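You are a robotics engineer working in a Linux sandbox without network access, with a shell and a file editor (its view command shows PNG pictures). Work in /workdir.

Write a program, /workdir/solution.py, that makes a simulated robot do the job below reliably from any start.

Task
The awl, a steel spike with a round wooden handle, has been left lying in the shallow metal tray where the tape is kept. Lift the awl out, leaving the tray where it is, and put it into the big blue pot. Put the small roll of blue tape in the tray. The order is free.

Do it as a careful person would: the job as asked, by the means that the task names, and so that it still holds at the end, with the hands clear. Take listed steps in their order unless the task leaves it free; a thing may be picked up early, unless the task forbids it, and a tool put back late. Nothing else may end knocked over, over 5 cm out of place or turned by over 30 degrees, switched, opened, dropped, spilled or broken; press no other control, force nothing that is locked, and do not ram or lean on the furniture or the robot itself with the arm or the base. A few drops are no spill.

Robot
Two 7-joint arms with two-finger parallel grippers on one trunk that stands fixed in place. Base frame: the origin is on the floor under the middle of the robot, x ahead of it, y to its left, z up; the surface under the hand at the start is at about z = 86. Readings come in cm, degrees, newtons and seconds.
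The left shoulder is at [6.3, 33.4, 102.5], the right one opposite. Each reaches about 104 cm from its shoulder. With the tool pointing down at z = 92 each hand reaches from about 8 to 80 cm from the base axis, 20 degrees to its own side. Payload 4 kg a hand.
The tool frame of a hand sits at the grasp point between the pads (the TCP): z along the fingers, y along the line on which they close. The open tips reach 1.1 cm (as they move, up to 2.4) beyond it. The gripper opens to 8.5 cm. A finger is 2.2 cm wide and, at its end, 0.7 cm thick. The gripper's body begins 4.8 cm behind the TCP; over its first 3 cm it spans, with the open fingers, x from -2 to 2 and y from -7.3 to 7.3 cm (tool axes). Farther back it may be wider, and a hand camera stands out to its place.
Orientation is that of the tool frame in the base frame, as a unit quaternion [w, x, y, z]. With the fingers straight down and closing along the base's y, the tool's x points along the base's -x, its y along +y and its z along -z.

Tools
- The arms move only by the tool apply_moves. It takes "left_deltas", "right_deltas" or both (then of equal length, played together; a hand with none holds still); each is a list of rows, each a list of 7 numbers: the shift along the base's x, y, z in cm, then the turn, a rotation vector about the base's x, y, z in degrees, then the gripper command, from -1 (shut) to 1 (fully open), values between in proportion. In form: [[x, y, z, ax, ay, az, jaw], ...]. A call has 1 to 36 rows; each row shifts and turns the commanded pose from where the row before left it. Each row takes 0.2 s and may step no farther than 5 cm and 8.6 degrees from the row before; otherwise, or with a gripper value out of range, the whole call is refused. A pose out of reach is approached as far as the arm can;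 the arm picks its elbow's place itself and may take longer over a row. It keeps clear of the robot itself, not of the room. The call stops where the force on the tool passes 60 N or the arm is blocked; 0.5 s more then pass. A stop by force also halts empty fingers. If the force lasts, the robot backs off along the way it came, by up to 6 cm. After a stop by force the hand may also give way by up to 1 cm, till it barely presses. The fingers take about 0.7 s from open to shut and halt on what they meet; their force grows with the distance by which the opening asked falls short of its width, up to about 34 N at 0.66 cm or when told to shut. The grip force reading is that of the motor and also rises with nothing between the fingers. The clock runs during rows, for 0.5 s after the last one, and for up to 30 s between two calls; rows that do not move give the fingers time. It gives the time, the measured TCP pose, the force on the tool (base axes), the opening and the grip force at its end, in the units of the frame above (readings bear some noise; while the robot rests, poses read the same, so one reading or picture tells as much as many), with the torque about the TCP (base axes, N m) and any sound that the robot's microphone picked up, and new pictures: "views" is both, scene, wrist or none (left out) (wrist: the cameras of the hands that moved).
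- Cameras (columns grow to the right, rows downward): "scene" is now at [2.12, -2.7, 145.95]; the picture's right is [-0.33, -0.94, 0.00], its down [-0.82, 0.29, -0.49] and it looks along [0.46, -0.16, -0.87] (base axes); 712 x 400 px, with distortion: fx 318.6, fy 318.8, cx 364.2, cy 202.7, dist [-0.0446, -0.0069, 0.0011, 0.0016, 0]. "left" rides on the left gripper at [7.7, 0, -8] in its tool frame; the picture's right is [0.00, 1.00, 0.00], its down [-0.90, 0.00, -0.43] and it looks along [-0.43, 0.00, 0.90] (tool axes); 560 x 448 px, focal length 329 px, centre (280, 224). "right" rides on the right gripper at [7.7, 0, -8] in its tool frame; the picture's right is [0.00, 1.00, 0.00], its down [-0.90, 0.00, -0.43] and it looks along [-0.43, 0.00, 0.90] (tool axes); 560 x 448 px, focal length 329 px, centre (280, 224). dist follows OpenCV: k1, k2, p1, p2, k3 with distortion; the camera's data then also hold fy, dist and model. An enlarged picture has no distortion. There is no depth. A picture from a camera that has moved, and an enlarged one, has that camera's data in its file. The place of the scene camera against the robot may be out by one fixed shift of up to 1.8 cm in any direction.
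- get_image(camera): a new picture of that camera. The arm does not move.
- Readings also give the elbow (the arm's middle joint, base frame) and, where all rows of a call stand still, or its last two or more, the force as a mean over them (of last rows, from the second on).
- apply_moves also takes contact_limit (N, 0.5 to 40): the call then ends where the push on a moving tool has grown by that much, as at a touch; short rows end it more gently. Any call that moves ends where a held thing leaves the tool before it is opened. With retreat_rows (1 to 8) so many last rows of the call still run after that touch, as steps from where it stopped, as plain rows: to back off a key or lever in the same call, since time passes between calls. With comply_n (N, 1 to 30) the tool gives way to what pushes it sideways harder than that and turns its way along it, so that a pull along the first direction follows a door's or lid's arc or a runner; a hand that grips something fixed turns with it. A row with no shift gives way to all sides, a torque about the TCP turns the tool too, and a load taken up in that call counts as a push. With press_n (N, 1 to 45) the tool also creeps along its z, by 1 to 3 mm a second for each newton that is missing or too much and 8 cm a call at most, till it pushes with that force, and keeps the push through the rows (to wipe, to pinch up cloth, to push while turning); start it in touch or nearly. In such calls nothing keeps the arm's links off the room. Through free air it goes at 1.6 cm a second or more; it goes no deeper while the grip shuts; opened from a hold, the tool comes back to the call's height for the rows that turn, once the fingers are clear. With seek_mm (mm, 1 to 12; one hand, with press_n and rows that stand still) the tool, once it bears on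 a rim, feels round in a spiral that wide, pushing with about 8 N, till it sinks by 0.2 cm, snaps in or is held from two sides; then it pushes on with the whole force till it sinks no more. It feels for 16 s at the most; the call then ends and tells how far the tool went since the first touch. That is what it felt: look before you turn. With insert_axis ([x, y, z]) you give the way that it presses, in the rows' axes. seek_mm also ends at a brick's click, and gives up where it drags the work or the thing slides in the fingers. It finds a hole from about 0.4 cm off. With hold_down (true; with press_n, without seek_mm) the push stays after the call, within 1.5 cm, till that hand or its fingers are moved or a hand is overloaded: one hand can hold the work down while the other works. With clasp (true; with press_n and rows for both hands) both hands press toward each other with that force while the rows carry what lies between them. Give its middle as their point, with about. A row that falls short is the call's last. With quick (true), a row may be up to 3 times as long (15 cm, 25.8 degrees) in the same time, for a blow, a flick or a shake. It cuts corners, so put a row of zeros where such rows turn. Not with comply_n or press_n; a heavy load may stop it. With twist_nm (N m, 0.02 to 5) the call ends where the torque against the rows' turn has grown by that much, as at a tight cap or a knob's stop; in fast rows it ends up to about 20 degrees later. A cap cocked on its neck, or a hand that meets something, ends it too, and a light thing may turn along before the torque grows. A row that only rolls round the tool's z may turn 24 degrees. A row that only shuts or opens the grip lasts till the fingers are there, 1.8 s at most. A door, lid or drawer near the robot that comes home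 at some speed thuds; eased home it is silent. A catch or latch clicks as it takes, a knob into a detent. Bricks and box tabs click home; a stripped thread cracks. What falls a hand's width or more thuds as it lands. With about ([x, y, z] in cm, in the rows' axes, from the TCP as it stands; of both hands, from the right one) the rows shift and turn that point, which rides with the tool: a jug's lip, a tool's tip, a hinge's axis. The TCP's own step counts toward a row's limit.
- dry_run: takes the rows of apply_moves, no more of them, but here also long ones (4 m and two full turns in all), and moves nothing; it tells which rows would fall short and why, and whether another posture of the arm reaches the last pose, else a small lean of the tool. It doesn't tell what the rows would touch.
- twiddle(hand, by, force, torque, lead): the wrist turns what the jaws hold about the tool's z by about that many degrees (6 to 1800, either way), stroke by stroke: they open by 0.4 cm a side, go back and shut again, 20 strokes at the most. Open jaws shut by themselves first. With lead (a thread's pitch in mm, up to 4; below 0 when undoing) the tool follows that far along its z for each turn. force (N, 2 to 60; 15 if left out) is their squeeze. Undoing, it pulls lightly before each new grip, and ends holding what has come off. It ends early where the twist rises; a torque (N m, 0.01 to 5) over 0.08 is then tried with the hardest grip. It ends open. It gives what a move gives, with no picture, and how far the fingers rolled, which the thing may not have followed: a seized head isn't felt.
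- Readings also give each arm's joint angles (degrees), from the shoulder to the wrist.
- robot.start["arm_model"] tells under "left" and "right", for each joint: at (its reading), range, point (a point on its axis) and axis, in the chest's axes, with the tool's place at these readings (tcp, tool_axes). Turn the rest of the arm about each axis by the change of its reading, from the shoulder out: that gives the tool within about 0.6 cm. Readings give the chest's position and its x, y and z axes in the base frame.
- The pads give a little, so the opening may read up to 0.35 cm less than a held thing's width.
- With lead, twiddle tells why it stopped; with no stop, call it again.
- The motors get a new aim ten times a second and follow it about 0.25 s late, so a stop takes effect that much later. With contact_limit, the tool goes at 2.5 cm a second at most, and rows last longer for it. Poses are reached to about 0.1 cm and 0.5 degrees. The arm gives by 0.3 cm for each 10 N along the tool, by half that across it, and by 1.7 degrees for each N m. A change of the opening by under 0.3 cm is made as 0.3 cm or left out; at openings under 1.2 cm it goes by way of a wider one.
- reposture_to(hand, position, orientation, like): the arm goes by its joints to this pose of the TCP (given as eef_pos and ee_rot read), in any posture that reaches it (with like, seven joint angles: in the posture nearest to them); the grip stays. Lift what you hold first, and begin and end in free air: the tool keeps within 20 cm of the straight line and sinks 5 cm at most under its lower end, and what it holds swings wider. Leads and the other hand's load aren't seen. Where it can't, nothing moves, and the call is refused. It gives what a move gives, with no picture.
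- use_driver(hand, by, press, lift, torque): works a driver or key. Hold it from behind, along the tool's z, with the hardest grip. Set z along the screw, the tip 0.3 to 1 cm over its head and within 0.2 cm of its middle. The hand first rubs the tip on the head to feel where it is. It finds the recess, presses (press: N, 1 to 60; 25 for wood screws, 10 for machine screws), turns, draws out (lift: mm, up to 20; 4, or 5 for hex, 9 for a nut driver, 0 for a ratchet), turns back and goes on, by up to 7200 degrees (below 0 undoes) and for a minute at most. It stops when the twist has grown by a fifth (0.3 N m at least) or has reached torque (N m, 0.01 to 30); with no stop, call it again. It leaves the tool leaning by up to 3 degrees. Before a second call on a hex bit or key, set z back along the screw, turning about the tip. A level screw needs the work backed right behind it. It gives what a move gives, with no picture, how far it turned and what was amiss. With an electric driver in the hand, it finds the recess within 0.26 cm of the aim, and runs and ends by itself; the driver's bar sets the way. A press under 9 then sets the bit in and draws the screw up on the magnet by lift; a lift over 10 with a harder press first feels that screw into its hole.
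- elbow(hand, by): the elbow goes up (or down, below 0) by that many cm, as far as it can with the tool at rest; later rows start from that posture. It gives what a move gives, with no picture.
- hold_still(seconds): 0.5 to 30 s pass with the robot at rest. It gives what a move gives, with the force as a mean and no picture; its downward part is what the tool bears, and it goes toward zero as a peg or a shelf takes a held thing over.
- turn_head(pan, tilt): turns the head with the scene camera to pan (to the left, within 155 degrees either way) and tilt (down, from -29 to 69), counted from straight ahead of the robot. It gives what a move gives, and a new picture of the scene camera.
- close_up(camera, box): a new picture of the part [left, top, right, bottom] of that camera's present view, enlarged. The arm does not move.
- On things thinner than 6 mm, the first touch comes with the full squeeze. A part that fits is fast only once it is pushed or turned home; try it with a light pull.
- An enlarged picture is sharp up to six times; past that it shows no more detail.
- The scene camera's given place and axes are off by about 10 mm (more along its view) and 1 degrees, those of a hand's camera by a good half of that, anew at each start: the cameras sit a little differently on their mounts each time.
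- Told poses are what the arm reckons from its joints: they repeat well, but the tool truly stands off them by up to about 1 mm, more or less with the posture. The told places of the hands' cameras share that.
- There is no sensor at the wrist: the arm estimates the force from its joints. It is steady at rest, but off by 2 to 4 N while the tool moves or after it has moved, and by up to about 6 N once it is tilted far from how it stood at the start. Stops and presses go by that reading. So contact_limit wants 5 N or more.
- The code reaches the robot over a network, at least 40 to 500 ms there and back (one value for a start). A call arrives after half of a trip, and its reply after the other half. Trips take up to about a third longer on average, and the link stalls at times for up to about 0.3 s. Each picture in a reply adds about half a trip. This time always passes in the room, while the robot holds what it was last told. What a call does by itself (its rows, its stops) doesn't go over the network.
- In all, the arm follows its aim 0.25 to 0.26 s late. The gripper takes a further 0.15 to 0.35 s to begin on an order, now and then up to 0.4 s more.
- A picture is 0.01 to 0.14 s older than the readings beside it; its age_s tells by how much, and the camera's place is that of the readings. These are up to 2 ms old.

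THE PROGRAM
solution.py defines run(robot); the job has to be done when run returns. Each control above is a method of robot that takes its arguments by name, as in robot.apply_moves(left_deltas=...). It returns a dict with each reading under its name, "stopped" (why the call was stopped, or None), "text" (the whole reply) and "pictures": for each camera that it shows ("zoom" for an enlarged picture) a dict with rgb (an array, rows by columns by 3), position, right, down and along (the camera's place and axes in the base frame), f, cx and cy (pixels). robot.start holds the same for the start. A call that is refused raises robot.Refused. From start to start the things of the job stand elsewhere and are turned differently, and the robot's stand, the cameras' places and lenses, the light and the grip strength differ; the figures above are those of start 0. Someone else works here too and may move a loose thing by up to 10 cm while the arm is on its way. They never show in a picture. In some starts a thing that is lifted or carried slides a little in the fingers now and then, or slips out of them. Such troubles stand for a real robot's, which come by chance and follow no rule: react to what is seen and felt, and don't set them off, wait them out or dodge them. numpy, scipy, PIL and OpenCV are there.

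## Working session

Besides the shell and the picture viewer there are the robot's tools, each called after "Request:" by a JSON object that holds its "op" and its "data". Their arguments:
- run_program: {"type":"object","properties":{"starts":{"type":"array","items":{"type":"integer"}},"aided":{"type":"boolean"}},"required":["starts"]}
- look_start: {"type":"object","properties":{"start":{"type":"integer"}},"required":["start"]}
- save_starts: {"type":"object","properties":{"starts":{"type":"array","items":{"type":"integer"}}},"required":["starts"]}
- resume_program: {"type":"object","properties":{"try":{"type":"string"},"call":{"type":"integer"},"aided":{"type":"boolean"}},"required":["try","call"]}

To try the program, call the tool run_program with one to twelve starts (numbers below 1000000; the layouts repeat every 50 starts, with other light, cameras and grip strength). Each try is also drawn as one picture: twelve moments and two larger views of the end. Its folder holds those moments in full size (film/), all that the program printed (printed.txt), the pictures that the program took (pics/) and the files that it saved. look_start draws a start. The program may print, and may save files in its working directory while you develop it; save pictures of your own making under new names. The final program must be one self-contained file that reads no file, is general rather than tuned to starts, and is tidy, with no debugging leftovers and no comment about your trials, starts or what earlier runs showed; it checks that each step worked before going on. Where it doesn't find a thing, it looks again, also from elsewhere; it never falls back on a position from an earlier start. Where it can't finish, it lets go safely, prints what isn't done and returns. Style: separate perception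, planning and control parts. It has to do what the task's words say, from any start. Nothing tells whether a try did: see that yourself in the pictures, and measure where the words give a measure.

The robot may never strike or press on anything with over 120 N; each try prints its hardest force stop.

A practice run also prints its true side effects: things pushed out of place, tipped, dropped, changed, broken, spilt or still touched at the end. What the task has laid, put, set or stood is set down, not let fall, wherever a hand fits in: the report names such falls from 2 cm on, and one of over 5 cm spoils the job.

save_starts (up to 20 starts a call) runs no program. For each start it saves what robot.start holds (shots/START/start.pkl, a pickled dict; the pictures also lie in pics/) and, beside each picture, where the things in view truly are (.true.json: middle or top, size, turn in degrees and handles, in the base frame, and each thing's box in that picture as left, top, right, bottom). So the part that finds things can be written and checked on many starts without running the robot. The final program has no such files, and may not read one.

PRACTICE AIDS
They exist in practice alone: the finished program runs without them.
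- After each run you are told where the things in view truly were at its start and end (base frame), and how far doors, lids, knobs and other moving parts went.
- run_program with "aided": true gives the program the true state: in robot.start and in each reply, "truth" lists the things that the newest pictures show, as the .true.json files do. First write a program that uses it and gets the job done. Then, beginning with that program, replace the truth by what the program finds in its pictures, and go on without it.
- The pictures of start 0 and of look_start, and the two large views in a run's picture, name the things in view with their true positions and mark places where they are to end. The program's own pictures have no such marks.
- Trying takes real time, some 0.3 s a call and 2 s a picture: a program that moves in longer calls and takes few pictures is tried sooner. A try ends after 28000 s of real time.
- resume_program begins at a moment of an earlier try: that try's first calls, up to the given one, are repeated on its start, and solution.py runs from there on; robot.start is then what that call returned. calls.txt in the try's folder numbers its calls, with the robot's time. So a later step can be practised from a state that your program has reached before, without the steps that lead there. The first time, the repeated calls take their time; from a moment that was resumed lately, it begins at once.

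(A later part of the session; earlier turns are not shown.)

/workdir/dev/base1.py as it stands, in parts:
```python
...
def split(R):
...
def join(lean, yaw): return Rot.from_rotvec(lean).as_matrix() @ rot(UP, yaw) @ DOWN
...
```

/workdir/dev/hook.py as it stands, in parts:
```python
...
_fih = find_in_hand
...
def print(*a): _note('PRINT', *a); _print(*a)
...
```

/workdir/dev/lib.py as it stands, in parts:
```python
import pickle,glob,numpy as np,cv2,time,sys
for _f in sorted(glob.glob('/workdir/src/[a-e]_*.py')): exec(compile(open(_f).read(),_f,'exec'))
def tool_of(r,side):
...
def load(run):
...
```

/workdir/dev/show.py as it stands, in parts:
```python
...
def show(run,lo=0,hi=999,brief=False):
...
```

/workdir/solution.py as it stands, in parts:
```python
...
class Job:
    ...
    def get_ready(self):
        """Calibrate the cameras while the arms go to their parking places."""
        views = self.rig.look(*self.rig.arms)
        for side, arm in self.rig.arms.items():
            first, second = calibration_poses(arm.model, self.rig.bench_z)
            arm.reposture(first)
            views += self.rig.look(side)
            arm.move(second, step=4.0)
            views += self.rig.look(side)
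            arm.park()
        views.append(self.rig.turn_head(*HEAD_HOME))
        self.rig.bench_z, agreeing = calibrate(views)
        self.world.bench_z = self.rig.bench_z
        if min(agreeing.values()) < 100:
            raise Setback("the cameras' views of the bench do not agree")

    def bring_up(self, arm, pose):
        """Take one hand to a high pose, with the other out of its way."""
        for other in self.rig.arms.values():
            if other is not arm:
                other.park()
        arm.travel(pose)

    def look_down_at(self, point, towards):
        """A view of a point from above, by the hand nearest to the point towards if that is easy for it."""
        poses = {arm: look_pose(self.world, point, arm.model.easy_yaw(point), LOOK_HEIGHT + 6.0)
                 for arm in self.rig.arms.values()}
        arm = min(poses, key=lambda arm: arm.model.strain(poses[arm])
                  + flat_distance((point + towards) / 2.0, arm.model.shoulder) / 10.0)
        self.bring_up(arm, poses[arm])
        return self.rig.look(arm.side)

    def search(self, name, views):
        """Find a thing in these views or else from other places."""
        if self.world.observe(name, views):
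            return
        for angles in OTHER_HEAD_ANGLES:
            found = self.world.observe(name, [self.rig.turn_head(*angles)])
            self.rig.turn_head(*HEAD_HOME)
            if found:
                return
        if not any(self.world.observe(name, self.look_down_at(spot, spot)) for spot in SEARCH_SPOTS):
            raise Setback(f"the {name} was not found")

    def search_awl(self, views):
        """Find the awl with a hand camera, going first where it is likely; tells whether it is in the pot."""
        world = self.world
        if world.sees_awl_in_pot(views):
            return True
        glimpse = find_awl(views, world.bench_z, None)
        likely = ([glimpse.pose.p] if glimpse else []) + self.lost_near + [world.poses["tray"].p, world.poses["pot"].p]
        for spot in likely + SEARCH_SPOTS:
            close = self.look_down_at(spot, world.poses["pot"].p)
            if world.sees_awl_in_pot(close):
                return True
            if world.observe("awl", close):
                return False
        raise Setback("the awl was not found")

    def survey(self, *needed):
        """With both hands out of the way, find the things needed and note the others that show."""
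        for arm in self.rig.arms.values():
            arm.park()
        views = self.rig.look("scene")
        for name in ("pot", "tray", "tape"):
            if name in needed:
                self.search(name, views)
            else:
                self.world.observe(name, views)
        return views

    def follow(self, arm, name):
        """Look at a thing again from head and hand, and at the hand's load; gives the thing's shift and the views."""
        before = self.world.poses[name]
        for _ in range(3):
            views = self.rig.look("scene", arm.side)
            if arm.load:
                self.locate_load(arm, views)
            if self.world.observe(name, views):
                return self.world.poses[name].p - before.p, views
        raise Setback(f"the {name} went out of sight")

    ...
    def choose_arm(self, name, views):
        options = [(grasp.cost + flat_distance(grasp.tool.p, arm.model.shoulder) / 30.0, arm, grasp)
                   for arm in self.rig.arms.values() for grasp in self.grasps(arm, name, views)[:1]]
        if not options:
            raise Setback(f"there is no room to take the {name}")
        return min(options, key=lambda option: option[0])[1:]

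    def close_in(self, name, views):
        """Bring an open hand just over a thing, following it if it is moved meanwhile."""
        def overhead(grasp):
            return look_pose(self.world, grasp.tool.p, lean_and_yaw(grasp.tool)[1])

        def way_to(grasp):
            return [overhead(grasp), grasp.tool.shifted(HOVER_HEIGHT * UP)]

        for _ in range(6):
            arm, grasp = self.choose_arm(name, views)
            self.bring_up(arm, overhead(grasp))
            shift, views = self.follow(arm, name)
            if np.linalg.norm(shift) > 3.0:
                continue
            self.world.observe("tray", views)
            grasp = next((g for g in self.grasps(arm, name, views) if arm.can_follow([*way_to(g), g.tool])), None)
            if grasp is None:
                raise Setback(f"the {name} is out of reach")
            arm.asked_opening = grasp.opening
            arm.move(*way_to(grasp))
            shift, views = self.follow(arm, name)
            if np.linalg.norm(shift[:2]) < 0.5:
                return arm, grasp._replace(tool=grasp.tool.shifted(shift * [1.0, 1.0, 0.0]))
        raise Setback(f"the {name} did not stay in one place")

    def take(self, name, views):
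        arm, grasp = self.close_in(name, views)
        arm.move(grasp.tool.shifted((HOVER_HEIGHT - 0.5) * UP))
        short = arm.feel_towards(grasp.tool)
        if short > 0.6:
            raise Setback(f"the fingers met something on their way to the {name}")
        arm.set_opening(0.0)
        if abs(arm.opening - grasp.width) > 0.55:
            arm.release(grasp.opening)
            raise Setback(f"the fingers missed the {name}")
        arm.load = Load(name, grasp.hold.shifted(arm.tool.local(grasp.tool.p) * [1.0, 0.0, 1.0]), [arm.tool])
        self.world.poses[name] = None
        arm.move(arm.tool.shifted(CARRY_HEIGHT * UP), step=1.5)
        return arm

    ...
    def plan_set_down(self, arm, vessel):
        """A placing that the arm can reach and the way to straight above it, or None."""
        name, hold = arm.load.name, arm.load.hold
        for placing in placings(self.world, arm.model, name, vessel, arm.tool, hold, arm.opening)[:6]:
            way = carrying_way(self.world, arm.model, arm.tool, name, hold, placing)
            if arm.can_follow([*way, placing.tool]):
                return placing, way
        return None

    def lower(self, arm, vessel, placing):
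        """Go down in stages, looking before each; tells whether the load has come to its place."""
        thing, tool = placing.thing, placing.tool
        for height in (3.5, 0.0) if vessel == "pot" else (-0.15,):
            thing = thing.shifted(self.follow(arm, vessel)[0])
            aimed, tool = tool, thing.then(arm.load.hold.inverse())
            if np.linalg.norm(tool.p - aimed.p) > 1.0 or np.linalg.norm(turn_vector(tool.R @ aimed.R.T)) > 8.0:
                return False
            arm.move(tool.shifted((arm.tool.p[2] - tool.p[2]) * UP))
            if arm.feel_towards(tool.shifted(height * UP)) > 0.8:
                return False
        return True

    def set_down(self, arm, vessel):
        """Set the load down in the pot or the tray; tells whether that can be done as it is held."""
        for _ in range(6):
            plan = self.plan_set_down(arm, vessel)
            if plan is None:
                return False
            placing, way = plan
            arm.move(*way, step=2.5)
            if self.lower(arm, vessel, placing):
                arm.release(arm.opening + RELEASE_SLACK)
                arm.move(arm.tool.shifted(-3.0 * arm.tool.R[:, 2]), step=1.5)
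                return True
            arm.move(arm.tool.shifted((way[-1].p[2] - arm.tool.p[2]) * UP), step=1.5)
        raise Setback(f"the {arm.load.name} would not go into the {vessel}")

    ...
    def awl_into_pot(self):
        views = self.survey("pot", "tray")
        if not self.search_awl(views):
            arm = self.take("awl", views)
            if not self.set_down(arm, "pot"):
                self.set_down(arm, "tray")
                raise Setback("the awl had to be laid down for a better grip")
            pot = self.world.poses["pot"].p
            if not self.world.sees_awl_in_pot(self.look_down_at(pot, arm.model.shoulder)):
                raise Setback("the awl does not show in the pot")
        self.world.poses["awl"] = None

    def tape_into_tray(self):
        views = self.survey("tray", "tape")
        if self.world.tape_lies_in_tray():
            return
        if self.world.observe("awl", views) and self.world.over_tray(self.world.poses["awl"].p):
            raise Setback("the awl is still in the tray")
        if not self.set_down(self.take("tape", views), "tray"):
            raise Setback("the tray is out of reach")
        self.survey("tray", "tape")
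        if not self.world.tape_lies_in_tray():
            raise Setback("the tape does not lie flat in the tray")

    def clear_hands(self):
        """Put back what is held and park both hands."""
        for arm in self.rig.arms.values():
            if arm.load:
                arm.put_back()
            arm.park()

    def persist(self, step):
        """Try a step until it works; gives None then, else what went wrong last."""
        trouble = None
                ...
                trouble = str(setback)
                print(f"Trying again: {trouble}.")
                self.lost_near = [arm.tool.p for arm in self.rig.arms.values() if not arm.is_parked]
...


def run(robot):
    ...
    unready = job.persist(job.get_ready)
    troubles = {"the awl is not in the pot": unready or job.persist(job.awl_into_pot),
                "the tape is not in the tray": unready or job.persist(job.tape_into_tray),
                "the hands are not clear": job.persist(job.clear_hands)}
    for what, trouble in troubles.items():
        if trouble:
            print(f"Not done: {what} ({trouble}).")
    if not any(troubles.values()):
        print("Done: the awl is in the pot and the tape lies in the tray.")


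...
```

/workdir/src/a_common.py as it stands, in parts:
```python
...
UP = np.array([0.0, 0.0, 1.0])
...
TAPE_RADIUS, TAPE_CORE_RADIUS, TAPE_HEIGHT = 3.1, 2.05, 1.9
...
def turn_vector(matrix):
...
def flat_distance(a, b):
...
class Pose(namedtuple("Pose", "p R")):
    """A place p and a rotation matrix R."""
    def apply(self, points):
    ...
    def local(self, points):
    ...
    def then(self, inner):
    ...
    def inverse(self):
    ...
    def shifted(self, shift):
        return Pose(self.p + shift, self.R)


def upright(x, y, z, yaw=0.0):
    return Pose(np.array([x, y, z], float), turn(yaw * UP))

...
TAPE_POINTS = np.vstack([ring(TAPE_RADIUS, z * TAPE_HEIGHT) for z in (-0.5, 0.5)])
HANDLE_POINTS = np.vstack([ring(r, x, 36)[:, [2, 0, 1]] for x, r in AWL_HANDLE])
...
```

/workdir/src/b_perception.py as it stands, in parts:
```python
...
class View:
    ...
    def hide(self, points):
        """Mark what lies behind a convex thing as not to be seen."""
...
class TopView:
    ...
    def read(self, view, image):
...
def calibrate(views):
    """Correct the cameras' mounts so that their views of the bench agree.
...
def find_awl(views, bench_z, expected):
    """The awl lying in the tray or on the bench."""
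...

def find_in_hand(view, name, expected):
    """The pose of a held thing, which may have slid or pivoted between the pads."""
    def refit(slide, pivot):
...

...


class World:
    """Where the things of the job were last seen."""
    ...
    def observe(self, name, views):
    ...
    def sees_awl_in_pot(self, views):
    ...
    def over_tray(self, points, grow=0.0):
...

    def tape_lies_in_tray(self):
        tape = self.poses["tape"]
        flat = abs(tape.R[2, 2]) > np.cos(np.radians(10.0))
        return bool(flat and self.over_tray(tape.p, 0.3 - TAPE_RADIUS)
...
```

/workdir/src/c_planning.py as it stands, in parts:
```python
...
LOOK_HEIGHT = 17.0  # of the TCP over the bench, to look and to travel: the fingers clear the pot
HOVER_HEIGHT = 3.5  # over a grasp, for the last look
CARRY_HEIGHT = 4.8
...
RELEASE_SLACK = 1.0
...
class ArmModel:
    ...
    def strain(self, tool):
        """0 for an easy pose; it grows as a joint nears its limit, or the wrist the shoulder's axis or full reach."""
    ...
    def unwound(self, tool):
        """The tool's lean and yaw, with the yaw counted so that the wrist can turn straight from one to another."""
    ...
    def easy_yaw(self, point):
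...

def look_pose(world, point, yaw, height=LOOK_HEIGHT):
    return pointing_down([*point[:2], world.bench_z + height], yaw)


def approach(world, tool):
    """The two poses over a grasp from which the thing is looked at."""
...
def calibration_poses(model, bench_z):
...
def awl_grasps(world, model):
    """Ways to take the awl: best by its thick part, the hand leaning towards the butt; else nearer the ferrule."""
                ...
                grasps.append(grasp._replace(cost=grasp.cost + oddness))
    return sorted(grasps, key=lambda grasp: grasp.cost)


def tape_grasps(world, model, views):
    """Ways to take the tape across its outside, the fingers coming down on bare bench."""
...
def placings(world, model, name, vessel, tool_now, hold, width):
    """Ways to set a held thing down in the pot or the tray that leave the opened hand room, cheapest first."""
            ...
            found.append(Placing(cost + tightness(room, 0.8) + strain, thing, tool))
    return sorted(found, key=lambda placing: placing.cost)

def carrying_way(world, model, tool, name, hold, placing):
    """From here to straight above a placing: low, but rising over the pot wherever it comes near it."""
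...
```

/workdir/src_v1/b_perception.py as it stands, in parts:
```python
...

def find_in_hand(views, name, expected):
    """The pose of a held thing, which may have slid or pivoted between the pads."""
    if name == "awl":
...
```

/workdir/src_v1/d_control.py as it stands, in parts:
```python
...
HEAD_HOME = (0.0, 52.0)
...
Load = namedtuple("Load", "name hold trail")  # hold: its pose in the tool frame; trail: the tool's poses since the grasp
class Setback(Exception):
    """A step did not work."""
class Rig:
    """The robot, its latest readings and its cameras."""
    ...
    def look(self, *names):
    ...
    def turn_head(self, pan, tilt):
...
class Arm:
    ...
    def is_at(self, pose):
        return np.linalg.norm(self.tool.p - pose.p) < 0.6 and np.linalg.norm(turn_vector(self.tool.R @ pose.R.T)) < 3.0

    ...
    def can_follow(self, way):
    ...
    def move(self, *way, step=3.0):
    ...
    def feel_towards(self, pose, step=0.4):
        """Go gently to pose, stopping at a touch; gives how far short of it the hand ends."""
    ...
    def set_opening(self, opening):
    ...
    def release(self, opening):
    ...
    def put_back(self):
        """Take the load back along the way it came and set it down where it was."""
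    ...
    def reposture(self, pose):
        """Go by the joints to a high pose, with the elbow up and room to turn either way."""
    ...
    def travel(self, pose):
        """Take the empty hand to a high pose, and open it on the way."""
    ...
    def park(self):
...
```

```bash
cd /workdir && cat > src/e_job.py <<'EOF'


# ======================================================================================
# The job
# ======================================================================================

ATTEMPTS = 7
DESTINATIONS = {"awl": "pot", "tape": "tray"}
OTHER_HEAD_ANGLES = ((-30.0, 58.0), (30.0, 58.0))
SEARCH_SPOTS = [np.array([x, y, 0.0]) for y, x in product((-12.0, -36.0, 12.0, 36.0), (33.0, 53.0))]


class Job:
    def __init__(self, robot):
        self.rig = Rig(robot)
        self.world = World(self.rig.bench_z)
        self.lost_near = []
        self.failed_grasps = []

    # ---- Looking --------------------------------------------------------------------------

    def get_ready(self):
        """Calibrate the cameras while the arms go to their parking places."""
        views = self.rig.look(*self.rig.arms)
        for side, arm in self.rig.arms.items():
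            first, second = calibration_poses(arm.model, self.rig.bench_z)
            arm.reposture(first)
            views += self.rig.look(side)
            arm.move(second, step=4.0)
            views += self.rig.look(side)
            arm.park()
        views.append(self.rig.turn_head(*HEAD_HOME))
        self.rig.bench_z, agreeing = calibrate(views)
        self.world.bench_z = self.rig.bench_z
        if min(agreeing.values()) < 100:
            raise Setback("the cameras' views of the bench do not agree")

    def bring_up(self, arm, pose):
        """Take one hand to a high pose, with the other out of its way."""
        for other in self.rig.arms.values():
            if other is not arm:
                other.park()
        arm.travel(pose)

    def look_down_at(self, point, towards):
        """A view of a point from above, by the hand nearest to the point towards if that is easy for it."""
        poses = {arm: look_pose(self.world, point, arm.model.easy_yaw(point), LOOK_HEIGHT + 6.0)
                 for arm in self.rig.arms.values()}
        arm = min(poses, key=lambda arm: arm.model.strain(poses[arm])
                  + flat_distance((point + towards) / 2.0, arm.model.shoulder) / 10.0)
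        self.bring_up(arm, poses[arm])
        return self.rig.look(arm.side)

    def search(self, name, views):
        """Find a thing in these views or else from other places, the likely ones first."""
        def shows_at(spot):
            return self.world.observe(name, self.look_down_at(spot, spot))

        def shows_from(head_angles):
            view = self.rig.turn_head(*head_angles)
            self.rig.turn_head(*HEAD_HOME)
            return self.world.observe(name, [view])

        last = self.world.poses[name]
        likely = ([last.p] if last else []) + self.lost_near
        if not (self.world.observe(name, views) or any(map(shows_at, likely))
                or any(map(shows_from, OTHER_HEAD_ANGLES)) or any(map(shows_at, SEARCH_SPOTS))):
            raise Setback(f"the {name} was not found")

    def search_awl(self, views):
        """Find the awl with a hand camera, going first where it is likely; tells whether it is in the pot."""
        world = self.world
        if world.sees_awl_in_pot(views):
            return True
        glimpse = find_awl(views, world.bench_z, None)
        likely = ([glimpse.pose.p] if glimpse else []) + self.lost_near + [world.poses["tray"].p, world.poses["pot"].p]
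        for spot in likely + SEARCH_SPOTS:
            close = self.look_down_at(spot, world.poses["pot"].p)
            if world.sees_awl_in_pot(close):
                return True
            if world.observe("awl", close):
                return False
        raise Setback("the awl was not found")

    def survey(self, *needed):
        """With both hands out of the way, find the things needed and note the others that show."""
        for arm in self.rig.arms.values():
            arm.park()
        views = self.rig.look("scene")
        for name in ("pot", "tray", "tape"):
            if name in needed:
                self.search(name, views)
            else:
                self.world.observe(name, views)
        return views

    def follow(self, arm, name):
        """Look at a thing again from head and hand, and at the hand's load; gives the thing's shift and the views."""
        before = self.world.poses[name]
        for _ in range(3):
            views = self.rig.look("scene", arm.side)
            if arm.load:
                self.locate_load(arm, *views)
            if self.world.observe(name, views):
                return self.world.poses[name].p - before.p, views
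        raise Setback(f"the {name} went out of sight")

    def locate_load(self, arm, head_view, hand_view):
        fit = find_in_hand(hand_view, arm.load.name, arm.tool.then(arm.load.hold))
        if fit:
            arm.load = arm.load._replace(hold=arm.tool.inverse().then(fit.pose))
        for view in (head_view, hand_view):
            view.hide(arm.tool.then(arm.load.hold).apply(HANDLE_POINTS if arm.load.name == "awl" else TAPE_POINTS))

    # ---- Taking ---------------------------------------------------------------------------

    def grasps(self, arm, name, views):
        """The arm's best few grasps of a thing, counting in earlier failures and the cost of placing it afterwards."""
        world, model = self.world, arm.model

        def with_failures(grasp):
            alike = [other is arm and grasp.tool.is_near(tool, 1.0, 20.0) for other, tool in self.failed_grasps]
            return grasp._replace(cost=grasp.cost + 3.0 * sum(alike))

        def with_placing(grasp):
            onward = placings(world, model, name, DESTINATIONS[name], grasp.tool, grasp.hold, grasp.width)
            turning = abs(model.unwound(grasp.tool)[3] - model.unwound(arm.tool)[3])
            return grasp._replace(cost=grasp.cost + turning / 200.0 + (onward[0].cost if onward else 10.0))

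        options = awl_grasps(world, model) if name == "awl" else tape_grasps(world, model, views)
        return cheapest_first(map(with_placing, cheapest_first(map(with_failures, options))[:8]))

    def choose_arm(self, name, views):
        options = [(grasp.cost + flat_distance(grasp.tool.p, arm.model.shoulder) / 30.0, arm, grasp)
                   for arm in self.rig.arms.values() for grasp in self.grasps(arm, name, views)[:1]]
        if not options:
            raise Setback(f"there is no room to take the {name}")
        return min(options, key=lambda option: option[0])[1:]

    def hover(self, arm, grasp, name):
        """Bring an open hand just over a thing, looking twice; gives the grasp, or None if the thing has moved."""
        self.bring_up(arm, approach(self.world, grasp.tool)[0])
        shift, views = self.follow(arm, name)
        if np.linalg.norm(shift) > 3.0:
            return None, views
        self.world.observe("tray", views)
        grasp = next((grasp for grasp in self.grasps(arm, name, views)
                      if arm.can_follow([*approach(self.world, grasp.tool), grasp.tool])), None)
        if grasp is None:
            raise Setback(f"the {name} is out of reach")
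        arm.asked_opening = grasp.opening
        arm.move(*approach(self.world, grasp.tool))
        shift, views = self.follow(arm, name)
        if np.linalg.norm(shift[:2]) > 0.5:
            return None, views
        return grasp._replace(tool=grasp.tool.shifted(shift * [1.0, 1.0, 0.0])), views

    def grip(self, arm, grasp, name):
        arm.move(grasp.tool.shifted((HOVER_HEIGHT - 0.5) * UP))
        if arm.feel_towards(grasp.tool) > 0.6:
            raise Setback(f"the fingers met something on their way to the {name}")
        arm.set_opening(0.0)
        if abs(arm.opening - grasp.width) > 0.55:
            arm.release(grasp.opening)
            raise Setback(f"the fingers missed the {name}")
        arm.load = Load(name, grasp.hold.shifted(arm.tool.local(grasp.tool.p) * [1.0, 0.0, 1.0]), [arm.tool])
        self.world.poses[name] = None

    def take(self, name, views):
        """Pick a thing up, following it if it is moved meanwhile; gives the arm that holds it."""
        for _ in range(6):
            arm, planned = self.choose_arm(name, views)
            grasp = None
            try:
                grasp, views = self.hover(arm, planned, name)
                if grasp:
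                    self.grip(arm, grasp, name)
            except Setback:
                self.failed_grasps.append((arm, (grasp or planned).tool))
                raise
            if arm.load:
                arm.move(arm.tool.shifted(CARRY_HEIGHT * UP), step=1.5)
                return arm
        raise Setback(f"the {name} did not stay in one place")

    # ---- Setting down ---------------------------------------------------------------------

    def plan_set_down(self, arm, vessel):
        """A placing that the arm can reach and the way to straight above it, or None."""
        name, hold = arm.load.name, arm.load.hold
        for placing in placings(self.world, arm.model, name, vessel, arm.tool, hold, arm.opening)[:6]:
            way = carrying_way(self.world, arm.model, arm.tool, name, hold, placing)
            if arm.can_follow([*way, placing.tool]):
                return placing, way
        return None

    def lower(self, arm, vessel, placing):
        """Go down in stages, looking before each; tells whether the load has come to its place."""
        thing, tool = placing.thing, placing.tool
        for height in (3.5, 0.0) if vessel == "pot" else (-0.15,):
            thing = thing.shifted(self.follow(arm, vessel)[0])
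            aimed, tool = tool, thing.then(arm.load.hold.inverse())
            if not tool.is_near(aimed, 1.0, 8.0):
                return False
            arm.move(tool.shifted((arm.tool.p[2] - tool.p[2]) * UP))
            if arm.feel_towards(tool.shifted(height * UP)) > 0.8:
                return False
        return True

    def set_down(self, arm, vessel):
        """Set the load down in the pot or the tray; tells whether that can be done as it is held."""
        for _ in range(6):
            plan = self.plan_set_down(arm, vessel)
            if plan is None:
                return False
            placing, way = plan
            arm.move(*way, step=2.5)
            if self.lower(arm, vessel, placing):
                arm.release(arm.opening + RELEASE_SLACK)
                arm.move(arm.tool.shifted(-3.0 * arm.tool.R[:, 2]), step=1.5)
                return True
            arm.move(arm.tool.shifted((way[-1].p[2] - arm.tool.p[2]) * UP), step=1.5)
        raise Setback(f"the {arm.load.name} would not go into the {vessel}")

    # ---- The steps ------------------------------------------------------------------------

    def awl_into_pot(self):
        views = self.survey("pot", "tray")
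        if not self.search_awl(views):
            arm = self.take("awl", views)
            if not self.set_down(arm, "pot"):
                self.set_down(arm, "tray")
                raise Setback("the awl had to be laid down for a better grip")
            if not self.world.sees_awl_in_pot(self.look_down_at(self.world.poses["pot"].p, arm.model.shoulder)):
                raise Setback("the awl does not show in the pot")
        self.world.poses["awl"] = None

    def tape_into_tray(self):
        world = self.world
        views = self.survey("tray", "tape")
        if world.poses["awl"] and world.over_tray(world.poses["awl"].p):
            raise Setback("the awl is still in the tray")
        tray, tape = world.poses["tray"].p, world.poses["tape"].p
        if world.over_tray(tape, TAPE_RADIUS) and world.sees_tape_in_tray(self.look_down_at(tape, tape)):
            return
        arm = self.take("tape", views)
        if not self.set_down(arm, "tray"):
            raise Setback("the tray is out of reach")
        if not world.sees_tape_in_tray(self.look_down_at(tray, arm.model.shoulder)):
            raise Setback("the tape does not lie flat in the tray")

    def clear_hands(self):
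        """Put back what is held and park both hands."""
        for arm in self.rig.arms.values():
            if arm.load:
                arm.put_back()
            arm.park()

    def persist(self, step):
        """Try a step until it works; gives None then, else what went wrong last."""
        trouble, self.lost_near, self.failed_grasps = None, [], []
        for _ in range(ATTEMPTS):
            try:
                if trouble:
                    print(f"Trying again: {trouble}.")
                    self.clear_hands()
                step()
                return None
            except Setback as setback:
                trouble = str(setback)
                self.lost_near = [arm.tool.p for arm in self.rig.arms.values() if not arm.is_parked]
        return trouble


def run(robot):
    job = Job(robot)
    unready = job.persist(job.get_ready)
    troubles = {"the awl is not in the pot": unready or job.persist(job.awl_into_pot),
                "the tape is not in the tray": unready or job.persist(job.tape_into_tray),
                "the hands are not clear": job.persist(job.clear_hands)}
    for what, trouble in troubles.items():
        if trouble:
            print(f"Not done: {what} ({trouble}).")
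    if not any(troubles.values()):
        print("Done: the awl is in the pot and the tape lies in the tray.")
EOF
python3 - <<'EOF'
def sub(f,a,b,n=1):
    s=open(f).read(); assert s.count(a)>=1,(f,a); assert n==0 or s.count(a)==n,(f,a,s.count(a)); open(f,'w').write(s.replace(a,b))
A,B,C,D,E=['/workdir/src/'+x for x in ('a_common.py','b_perception.py','c_planning.py','d_control.py','e_job.py')]
sub(A,"""        return Pose(self.p + shift, self.R)
""","""        return Pose(self.p + shift, self.R)

    def is_near(self, other, distance, angle):
        return np.linalg.norm(self.p - other.p) < distance and np.linalg.norm(turn_vector(self.R @ other.R.T)) < angle
""")
sub(D,"return np.linalg.norm(self.tool.p - pose.p) < 0.6 and np.linalg.norm(turn_vector(self.tool.R @ pose.R.T)) < 3.0","return self.tool.is_near(pose, 0.6, 3.0)")
sub(C,"return sorted(grasps, key=lambda grasp: grasp.cost)","return grasps",2)
sub(C,"return sorted(found, key=lambda placing: placing.cost)","return cheapest_first(found)")
sub(C,"def look_pose(","""def cheapest_first(options):
    return sorted(options, key=lambda option: option.cost)


def look_pose(""")
sub(B,"""    def tape_lies_in_tray(self):
        tape = self.poses["tape"]
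""","""    def sees_tape_in_tray(self, views):
        self.observe("tray", views)
        if not self.observe("tape", views):
            return False
        tape = self.poses["tape"]
""")
sub('/workdir/dev/hook.py',"def find_in_hand(views, name, expected):\n    fit = _fih(views,","def find_in_hand(view, name, expected):\n    fit = _fih(view,")
EOF
cat > dev/sum.py <<'EOF'
import pickle,sys,glob,numpy as np
np.set_printoptions(suppress=True,precision=2,linewidth=200)
for run in sorted(sum([glob.glob(f'/workdir/runs/{a}*') for a in sys.argv[1:]],[]),key=lambda r:(r.split('_')[0],int(r.split('start')[1].split('_')[0]))):
    try: D=pickle.load(open(run+'/log.pkl','rb'))
    except Exception as e: print(run,'no log'); continue
    L=D['log']; out=[]
    for i,e in enumerate(L,1):
        r=e['reply']
        if r.get('stopped'): out.append(f"{i}:STOP({e['stack'][-2] if len(e['stack'])>1 else ''}) {r['stopped'][:50]}")
        if e['control']=='dry_run' and 'fall short' in r['text']: out.append(f'{i}:short')
        if e['control']=='reposture_to' and e['stack'][0]!='get_ready': out.append(f'{i}:reposture')
        if 'search' in e['stack'] and e['control'] in('turn_head','get_image'): out.append(f'{i}:search')
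    for n,t in D['notes']:
        if t.startswith(('PRINT T','PRINT N','REFUSED')): out.append(f'{n}:{t[6:70]}')
        if t.startswith('in hand') and 'None' in t: out.append(f'{n}:{t}')
        if t.startswith('in hand') and 'None' not in t:
            sh=eval(t.split("'shift', ")[1].split(']')[0]+']'); tu=eval(t.split("'turn', ")[1].split(']')[0]+']')
            if max(map(abs,sh))>0.45 or max(map(abs,tu))>4: out.append(f'{n}:slid {t.split()[2]} {sh} {tu}')
    sup={}
    for n,t in D['notes']:
        if t.startswith('find') and 'None' not in t:
            k=t.split()[1]; sup[k]=min(sup.get(k,9),float(t.split("'s")[1][:4]))
    print(run.split('/')[-1],len(L),'z%.2f'%D['z'],' '.join(f'{k}{v}' for k,v in sup.items()),'|','; '.join(sorted(out,key=lambda s:int(s.split(':')[0]))))
EOF
dev/build.sh dev/hook.py
```

```text
1377 solution.py
```

Request:
{"op": "run_program", "data": {"starts": [8,9,10,11,12,13,14,15,16,17], "aided": true}}

```text
start 8: the program ran to its end; ended at 120 s after 87 calls; force stops 0; side effects: none; picture: runs/009_start8/film.png
truly, at the start (base frame, cm): awl middle [34.6, -3.0, 88.1], turned -91.0 degrees; slop pot middle [24.8, -38.6, 91.0], turned -177.0 degrees; insulating tape middle [26.6, 31.5, 86.9], turned -114.0 degrees; scrap tray top [34.0, 0.0, 86.4], turned -90.0 degrees; scrap tray middle [34.0, 0.0, 87.1], turned -90.0 degrees; wire brush middle [49.6, -7.0, 87.8], turned -87.0 degrees; sponge middle [65.0, 14.0, 87.6]; blue mop brush middle [66.4, -4.0, 86.8], turned -86.0 degrees; mixing cup middle [57.0, -41.0, 89.0], turned -90.0 degrees; middle bench drawer middle [40.1, -6.0, 73.9], slid to 0.0 (shut 0.0, open 33.0); green paint brush middle [79.0, -3.1, 86.6], turned -126.0 degrees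; craft mat middle [78.8, 0.4, 86.1], turned -90.0 degrees
truly, at the end (base frame, cm): awl middle [24.7, -38.5, 91.2], turned -93.0 degrees; slop pot middle [24.8, -38.6, 91.0], turned -178.0 degrees; insulating tape middle [34.0, 0.0, 87.3], turned -86.0 degrees; scrap tray top [34.0, 0.0, 86.4], turned -90.0 degrees; foam offcut middle [46.0, 56.0, 86.5], turned -90.0 degrees; foam offcut middle [50.0, 51.9, 86.5], turned -90.0 degrees; mixing cup middle [57.0, -41.0, 89.0], turned -90.0 degrees; stirring stick middle [54.0, -51.0, 86.1], turned -15.0 degrees; foam offcut middle [50.0, 60.0, 86.5], turned -90.0 degrees; water jug middle [57.0, -67.0, 93.2], turned 10.0 degrees; sand pot middle [61.5, 37.5, 89.0], turned -90.0 degrees; left bench drawer middle [40.1, 42.7, 73.9], slid to 0.0 (shut 0.0, open 33.0); right bench drawer middle [40.1, -54.7, 73.9], slid to 0.0 (shut 0.0, open 33.0)
truly, parts that move: middle bench drawer slides from 0 (shut) to 330 (open) mm: 0 at the start, 0 to 0 on the way, 0 at the end; left bench drawer slides from 0 (shut) to 330 (open) mm: 0 at the start, 0 to 0 on the way, 0 at the end; right bench drawer slides from 0 (shut) to 330 (open) mm: 0 at the start, 0 to 0 on the way, 0 at the end
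Done: the awl is in the pot and the tape lies in the tray.

start 9: the program ran to its end; ended at 113 s after 87 calls; force stops 0; side effects: none; picture: runs/009_start9/film.png
truly, at the start (base frame, cm): awl middle [34.6, -3.0, 88.1], turned -91.0 degrees; slop pot middle [38.2, -21.5, 91.0], turned 73.0 degrees; insulating tape middle [23.9, 21.6, 86.9], turned 33.0 degrees; scrap tray top [34.0, 0.0, 86.4], turned -90.0 degrees; wire brush middle [49.6, -7.0, 87.8], turned -87.0 degrees; scrap tray middle [34.0, 0.0, 87.1], turned -90.0 degrees; sponge middle [65.0, 14.0, 87.6]; mixing cup middle [57.0, -41.0, 89.0], turned -90.0 degrees
truly, at the end (base frame, cm): awl middle [38.1, -21.4, 91.2], turned -87.0 degrees; slop pot middle [38.2, -21.5, 91.0], turned 73.0 degrees; insulating tape middle [34.1, 0.0, 87.3], turned 48.0 degrees; scrap tray top [34.0, 0.0, 86.4], turned -90.0 degrees; foam offcut middle [46.0, 56.0, 86.5], turned -90.0 degrees; foam offcut middle [50.0, 51.9, 86.5], turned -90.0 degrees; mixing cup middle [57.0, -41.0, 89.0], turned -90.0 degrees; stirring stick middle [54.0, -51.0, 86.1], turned -15.0 degrees; foam offcut middle [50.0, 60.0, 86.5], turned -90.0 degrees; water jug middle [57.0, -67.0, 93.2], turned 10.0 degrees; sand pot middle [61.5, 37.5, 89.0], turned -90.0 degrees; left bench drawer middle [40.1, 42.7, 73.9], slid to 0.0 (shut 0.0, open 33.0); right bench drawer middle [40.1, -54.7, 73.9], slid to 0.0 (shut 0.0, open 33.0)
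truly, parts that move: left bench drawer slides from 0 (shut) to 330 (open) mm: 0 at the start, 0 to 0 on the way, 0 at the end; middle bench drawer slides from 0 (shut) to 330 (open) mm: 0 at the start, 0 to 0 on the way, 0 at the end; right bench drawer slides from 0 (shut) to 330 (open) mm: 0 at the start, 0 to 0 on the way, 0 at the end
Done: the awl is in the pot and the tape lies in the tray.

start 10: the program ran to its end; ended at 194 s after 140 calls; force stops 0; side effects: none; picture: runs/009_start10/film.png
truly, at the start (base frame, cm): awl middle [39.6, 2.0, 88.1], turned -91.0 degrees; slop pot middle [37.4, -18.4, 91.0], turned -131.0 degrees; insulating tape middle [49.9, 18.1, 86.9], turned -11.0 degrees; scrap tray top [39.0, 5.0, 86.4], turned -90.0 degrees; scrap tray middle [39.0, 5.0, 87.1], turned -90.0 degrees; wire brush middle [54.6, -2.0, 87.8], turned -87.0 degrees; mixing cup middle [62.0, -36.0, 89.0], turned -90.0 degrees; stirring stick middle [59.0, -46.0, 86.1], turned -15.0 degrees; middle bench drawer middle [45.1, -1.0, 73.9], slid to 0.0 (shut 0.0, open 33.0); sponge middle [70.0, 19.0, 87.6]
truly, at the end (base frame, cm): awl middle [37.1, -22.7, 91.1], turned -82.0 degrees; slop pot middle [37.2, -22.8, 91.0], turned -134.0 degrees; insulating tape middle [38.9, 4.5, 87.3], turned -41.0 degrees; scrap tray top [39.0, 4.6, 86.4], turned -90.0 degrees; foam offcut middle [51.0, 61.0, 86.5], turned -90.0 degrees; foam offcut middle [55.0, 56.9, 86.5], turned -90.0 degrees; stirring stick middle [59.0, -46.0, 86.1], turned -15.0 degrees; mixing cup middle [62.0, -36.0, 89.0], turned -90.0 degrees; water jug middle [62.0, -62.0, 93.2], turned 10.0 degrees; foam offcut middle [55.0, 65.0, 86.5], turned -90.0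 degrees; left bench drawer middle [45.1, 47.7, 73.9], slid to 0.0 (shut 0.0, open 33.0); right bench drawer middle [45.1, -49.7, 73.9], slid to 0.0 (shut 0.0, open 33.0); sand pot middle [66.5, 42.5, 89.0], turned -90.0 degrees
truly, parts that move: middle bench drawer slides from 0 (shut) to 330 (open) mm: 0 at the start, 0 to 0 on the way, 0 at the end; left bench drawer slides from 0 (shut) to 330 (open) mm: 0 at the start, 0 to 0 on the way, 0 at the end; right bench drawer slides from 0 (shut) to 330 (open) mm: 0 at the start, 0 to 0 on the way, 0 at the end
Trying again: the awl slipped out of the fingers.
Trying again: the awl slipped out of the fingers.
Done: the awl is in the pot and the tape lies in the tray.

start 11: the program ran to its end; ended at 120 s after 76 calls; force stops 0; side effects: none; picture: runs/009_start11/film.png
truly, at the start (base frame, cm): awl middle [34.6, -3.0, 88.1], turned -91.0 degrees; slop pot middle [34.1, -46.5, 91.0], turned 34.0 degrees; insulating tape middle [38.6, 29.1, 86.9], turned -12.0 degrees; scrap tray top [34.0, 0.0, 86.4], turned -90.0 degrees; wire brush middle [49.6, -7.0, 87.8], turned -87.0 degrees; scrap tray middle [34.0, 0.0, 87.1], turned -90.0 degrees; blue mop brush middle [66.4, -4.0, 86.8], turned -86.0 degrees; sponge middle [65.0, 14.0, 87.6]; mixing cup middle [57.0, -41.0, 89.0], turned -90.0 degrees; middle bench drawer middle [40.1, -6.0, 73.9], slid to 0.0 (shut 0.0, open 33.0); green paint brush middle [79.0, -3.1, 86.6], turned -126.0 degrees; stirring stick middle [54.0, -51.0, 86.1], turned -15.0 degrees; craft mat middle [78.8, 0.3, 86.1], turned -90.0 degrees
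truly, at the end (base frame, cm): awl middle [34.1, -46.5, 91.1], turned -120.0 degrees; slop pot middle [34.1, -46.6, 91.0], turned 34.0 degrees; insulating tape middle [33.9, -0.1, 87.3], turned -14.0 degrees; scrap tray top [34.0, 0.0, 86.4], turned -90.0 degrees; foam offcut middle [46.0, 56.0, 86.5], turned -90.0 degrees; foam offcut middle [50.0, 51.9, 86.5], turned -90.0 degrees; mixing cup middle [57.0, -41.0, 89.0], turned -90.0 degrees; stirring stick middle [54.0, -51.0, 86.1], turned -15.0 degrees; foam offcut middle [50.0, 60.0, 86.5], turned -90.0 degrees; water jug middle [57.0, -67.0, 93.2], turned 10.0 degrees; sand pot middle [61.5, 37.5, 89.0], turned -90.0 degrees; left bench drawer middle [40.1, 42.7, 73.9], slid to 0.0 (shut 0.0, open 33.0); right bench drawer middle [40.1, -54.7, 73.9], slid to 0.0 (shut 0.0, open 33.0)
truly, parts that move: middle bench drawer slides from 0 (shut) to 330 (open) mm: 0 at the start, 0 to 0 on the way, 0 at the end; left bench drawer slides from 0 (shut) to 330 (open) mm: 0 at the start, 0 to 0 on the way, 0 at the end; right bench drawer slides from 0 (shut) to 330 (open) mm: 0 at the start, 0 to 0 on the way, 0 at the end
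Done: the awl is in the pot and the tape lies in the tray.

start 12: the program ran to its end; ended at 108 s after 91 calls; force stops 0; side effects: slop pot was pushed out of place; picture: runs/009_start12/film.png
truly, at the start (base frame, cm): awl middle [39.6, 2.0, 88.1], turned -91.0 degrees; slop pot middle [48.2, -27.0, 91.0], turned -128.0 degrees; insulating tape middle [28.4, 19.0, 86.9], turned -160.0 degrees; scrap tray top [39.0, 5.0, 86.4], turned -90.0 degrees; scrap tray middle [39.0, 5.0, 87.1], turned -90.0 degrees; wire brush middle [54.6, -2.0, 87.8], turned -87.0 degrees; mixing cup middle [62.0, -36.0, 89.0], turned -90.0 degrees; sponge middle [70.0, 19.0, 87.6]; stirring stick middle [59.0, -46.0, 86.1], turned -15.0 degrees; sand pot middle [66.5, 42.5, 89.0], turned -90.0 degrees; blue mop brush middle [71.4, 1.0, 86.8], turned -86.0 degrees
truly, at the end (base frame, cm): awl middle [52.6, -35.9, 91.1], turned -105.0 degrees; slop pot middle [52.5, -36.0, 91.0], turned -131.0 degrees; insulating tape middle [39.1, 5.0, 87.3], turned -142.0 degrees; scrap tray top [39.0, 5.0, 86.4], turned -90.0 degrees; foam offcut middle [51.0, 61.0, 86.5], turned -90.0 degrees; foam offcut middle [55.0, 56.9, 86.5], turned -90.0 degrees; mixing cup middle [62.0, -36.0, 89.0], turned -90.0 degrees; water jug middle [62.0, -62.0, 93.2], turned 10.0 degrees; foam offcut middle [55.0, 65.0, 86.5], turned -90.0 degrees; left bench drawer middle [45.1, 47.7, 73.9], slid to 0.0 (shut 0.0, open 33.0); right bench drawer middle [45.1, -49.7, 73.9], slid to 0.0 (shut 0.0, open 33.0); sand pot middle [66.5, 42.5, 89.0], turned -90.0 degrees
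truly, parts that move: left bench drawer slides from 0 (shut) to 330 (open) mm: 0 at the start, 0 to 0 on the way, 0 at the end; right bench drawer slides from 0 (shut) to 330 (open) mm: 0 at the start, 0 to 0 on the way, 0 at the end; middle bench drawer slides from 0 (shut) to 330 (open) mm: 0 at the start, 0 to 0 on the way, 0 at the end
Done: the awl is in the pot and the tape lies in the tray.

start 13: the program ran to its end; ended at 128 s after 76 calls; force stops 0; side effects: none; picture: runs/009_start13/film.png
truly, at the start (base frame, cm): awl middle [39.6, 2.0, 88.1], turned -91.0 degrees; slop pot middle [34.0, -36.0, 91.0], turned -71.0 degrees; insulating tape middle [37.9, 21.1, 86.9], turned 150.0 degrees; scrap tray top [39.0, 5.0, 86.4], turned -90.0 degrees; scrap tray middle [39.0, 5.0, 87.1], turned -90.0 degrees; wire brush middle [54.6, -2.0, 87.8], turned -87.0 degrees; middle bench drawer middle [45.1, -1.0, 73.9], slid to 0.0 (shut 0.0, open 33.0); sponge middle [70.0, 19.0, 87.6]
truly, at the end (base frame, cm): awl middle [34.0, -36.1, 91.1], turned -96.0 degrees; slop pot middle [33.9, -36.2, 91.0], turned -71.0 degrees; insulating tape middle [39.1, 4.9, 87.3], turned 180.0 degrees; scrap tray top [39.0, 5.0, 86.4], turned -90.0 degrees; foam offcut middle [51.0, 61.0, 86.5], turned -90.0 degrees; foam offcut middle [55.0, 56.9, 86.5], turned -90.0 degrees; stirring stick middle [59.0, -46.0, 86.1], turned -15.0 degrees; mixing cup middle [62.0, -36.0, 89.0], turned -90.0 degrees; water jug middle [62.0, -62.0, 93.2], turned 10.0 degrees; foam offcut middle [55.0, 65.0, 86.5], turned -90.0 degrees; left bench drawer middle [45.1, 47.7, 73.9], slid to 0.0 (shut 0.0, open 33.0); right bench drawer middle [45.1, -49.7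, 73.9], slid to 0.0 (shut 0.0, open 33.0); sand pot middle [66.5, 42.5, 89.0], turned -90.0 degrees
truly, parts that move: middle bench drawer slides from 0 (shut) to 330 (open) mm: 0 at the start, 0 to 0 on the way, 0 at the end; left bench drawer slides from 0 (shut) to 330 (open) mm: 0 at the start, 0 to 0 on the way, 0 at the end; right bench drawer slides from 0 (shut) to 330 (open) mm: 0 at the start, 0 to 0 on the way, 0 at the end
Done: the awl is in the pot and the tape lies in the tray.

start 14: the program ran to its end; ended at 120 s after 85 calls; force stops 0; side effects: none; picture: runs/009_start14/film.png
truly, at the start (base frame, cm): awl middle [44.6, 2.0, 88.1], turned -91.0 degrees; slop pot middle [53.7, -35.2, 91.0], turned -76.0 degrees; insulating tape middle [36.7, 19.3, 86.9], turned 125.0 degrees; scrap tray top [44.0, 5.0, 86.4], turned -90.0 degrees; scrap tray middle [44.0, 5.0, 87.1], turned -90.0 degrees; wire brush middle [59.6, -2.0, 87.8], turned -87.0 degrees; middle bench drawer middle [50.1, -1.0, 73.9], slid to 0.0 (shut 0.0, open 33.0)
truly, at the end (base frame, cm): awl middle [53.7, -35.1, 91.2], turned -91.0 degrees; slop pot middle [53.7, -35.2, 91.0], turned -76.0 degrees; insulating tape middle [44.0, 4.9, 87.3], turned -175.0 degrees; scrap tray top [44.0, 5.0, 86.4], turned -90.0 degrees; foam offcut middle [56.0, 61.0, 86.5], turned -90.0 degrees; foam offcut middle [60.0, 56.9, 86.5], turned -90.0 degrees; left bench drawer middle [50.1, 47.7, 73.9], slid to 0.0 (shut 0.0, open 33.0)
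truly, parts that move: middle bench drawer slides from 0 (shut) to 330 (open) mm: 0 at the start, 0 to 0 on the way, 0 at the end; left bench drawer slides from 0 (shut) to 330 (open) mm: 0 at the start, 0 to 0 on the way, 0 at the end; right bench drawer slides from 0 (shut) to 330 (open) mm: 0 at the start, 0 to 0 on the way, 0 at the end
Done: the awl is in the pot and the tape lies in the tray.

start 15: the program ran to its end; ended at 238 s after 163 calls; force stops 0; side effects: slop pot was pushed out of place; picture: runs/009_start15/film.png
truly, at the start (base frame, cm): awl middle [39.6, 7.0, 88.1], turned -91.0 degrees; slop pot middle [30.5, -35.0, 91.0], turned -172.0 degrees; insulating tape middle [50.5, 22.1, 86.9], turned -106.0 degrees; scrap tray top [39.0, 10.0, 86.4], turned -90.0 degrees; scrap tray middle [39.0, 10.0, 87.1], turned -90.0 degrees; mixing cup middle [62.0, -31.0, 89.0], turned -90.0 degrees; wire brush middle [54.6, 3.0, 87.8], turned -87.0 degrees; stirring stick middle [59.0, -41.0, 86.1], turned -15.0 degrees
truly, at the end (base frame, cm): awl middle [28.7, -40.9, 91.2], turned 73.0 degrees; slop pot middle [28.8, -40.8, 91.0], turned -169.0 degrees; insulating tape middle [38.9, 9.9, 87.3], turned -130.0 degrees; scrap tray top [39.0, 10.0, 86.4], turned -90.0 degrees; water jug middle [62.0, -57.0, 93.2], turned 10.0 degrees; stirring stick middle [59.0, -41.0, 86.1], turned -15.0 degrees; foam offcut middle [51.0, 66.0, 86.5], turned -90.0 degrees; foam offcut middle [55.0, 61.9, 86.5], turned -90.0 degrees; right bench drawer middle [45.1, -44.7, 73.9], slid to 0.0 (shut 0.0, open 33.0); mixing cup middle [62.0, -31.0, 89.0], turned -90.0 degrees; left bench drawer middle [45.1, 52.7, 73.9], slid to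 0.0 (shut 0.0, open 33.0); scrap tray middle [39.0, 10.0, 87.1], turned -90.0 degrees; sand pot middle [66.5, 47.5, 89.0], turned -90.0 degrees
truly, parts that move: middle bench drawer slides from 0 (shut) to 330 (open) mm: 0 at the start, 0 to 0 on the way, 0 at the end; left bench drawer slides from 0 (shut) to 330 (open) mm: 0 at the start, 0 to 0 on the way, 0 at the end; right bench drawer slides from 0 (shut) to 330 (open) mm: 0 at the start, 0 to 0 on the way, 0 at the end
Trying again: the awl slipped out of the fingers.
Trying again: the left hand did not get where it was sent.
Trying again: the awl slipped out of the fingers.
Done: the awl is in the pot and the tape lies in the tray.

start 16: the program ran to its end; ended at 106 s after 76 calls; force stops 0; side effects: none; picture: runs/009_start16/film.png
truly, at the start (base frame, cm): awl middle [44.6, 2.0, 88.1], turned -91.0 degrees; slop pot middle [51.8, -35.0, 91.0], turned 129.0 degrees; insulating tape middle [58.3, 34.1, 86.9], turned -94.0 degrees; scrap tray top [44.0, 5.0, 86.4], turned -90.0 degrees; scrap tray middle [44.0, 5.0, 87.1], turned -90.0 degrees; wire brush middle [59.6, -2.0, 87.8], turned -87.0 degrees; mixing cup middle [67.0, -36.0, 89.0], turned -90.0 degrees
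truly, at the end (base frame, cm): awl middle [51.8, -34.9, 91.2], turned -88.0 degrees; slop pot middle [51.8, -35.0, 91.0], turned 129.0 degrees; insulating tape middle [44.1, 5.0, 87.3], turned -110.0 degrees; scrap tray top [44.0, 5.0, 86.4], turned -90.0 degrees; foam offcut middle [56.0, 61.0, 86.5], turned -90.0 degrees; foam offcut middle [60.0, 56.9, 86.5], turned -90.0 degrees; stirring stick middle [64.0, -46.0, 86.1], turned -15.0 degrees; left bench drawer middle [50.1, 47.7, 73.9], slid to 0.0 (shut 0.0, open 33.0)
truly, parts that move: left bench drawer slides from 0 (shut) to 330 (open) mm: 0 at the start, 0 to 0 on the way, 0 at the end; right bench drawer slides from 0 (shut) to 330 (open) mm: 0 at the start, 0 to 0 on the way, 0 at the end; middle bench drawer slides from 0 (shut) to 330 (open) mm: 0 at the start, 0 to 0 on the way, 0 at the end
Done: the awl is in the pot and the tape lies in the tray.

start 17: the program ran to its end; ended at 123 s after 94 calls; force stops 0; side effects: none; picture: runs/009_start17/film.png
truly, at the start (base frame, cm): awl middle [34.6, 2.0, 88.1], turned -91.0 degrees; slop pot middle [32.8, -35.5, 91.0], turned -89.0 degrees; insulating tape middle [26.4, 36.0, 86.9], turned 64.0 degrees; scrap tray top [34.0, 5.0, 86.4], turned -90.0 degrees; scrap tray middle [34.0, 5.0, 87.1], turned -90.0 degrees; mixing cup middle [57.0, -36.0, 89.0], turned -90.0 degrees; wire brush middle [49.6, -2.0, 87.8], turned -87.0 degrees; stirring stick middle [54.0, -46.0, 86.1], turned -15.0 degrees; sponge middle [65.0, 19.0, 87.6]; wash pot middle [70.0, -35.0, 88.3], turned -90.0 degrees; blue mop brush middle [66.4, 1.0, 86.8], turned -86.0 degrees
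truly, at the end (base frame, cm): awl middle [32.8, -35.4, 91.1], turned -89.0 degrees; slop pot middle [32.8, -35.5, 91.0], turned -89.0 degrees; insulating tape middle [34.0, 4.9, 87.3], turned 66.0 degrees; scrap tray top [34.0, 5.0, 86.4], turned -90.0 degrees; foam offcut middle [46.0, 61.0, 86.5], turned -90.0 degrees; foam offcut middle [50.0, 56.9, 86.5], turned -90.0 degrees; stirring stick middle [54.0, -46.0, 86.1], turned -15.0 degrees; mixing cup middle [57.0, -36.0, 89.0], turned -90.0 degrees; water jug middle [57.0, -62.0, 93.2], turned 10.0 degrees; foam offcut middle [50.0, 65.0, 86.5], turned -90.0 degrees; sand pot middle [61.5, 42.5, 89.0], turned -90.0 degrees; left bench drawer middle [40.1, 47.7, 73.9], slid to 0.0 (shut 0.0, open 33.0); right bench drawer middle [40.1, -49.7, 73.9], slid to 0.0 (shut 0.0, open 33.0)
truly, parts that move: left bench drawer slides from 0 (shut) to 330 (open) mm: 0 at the start, 0 to 0 on the way, 0 at the end; middle bench drawer slides from 0 (shut) to 330 (open) mm: 0 at the start, 0 to 0 on the way, 0 at the end; right bench drawer slides from 0 (shut) to 330 (open) mm: 0 at the start, 0 to 0 on the way, 0 at the end
Trying again: the tape slipped out of the fingers.
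Done: the awl is in the pot and the tape lies in the tray.
```

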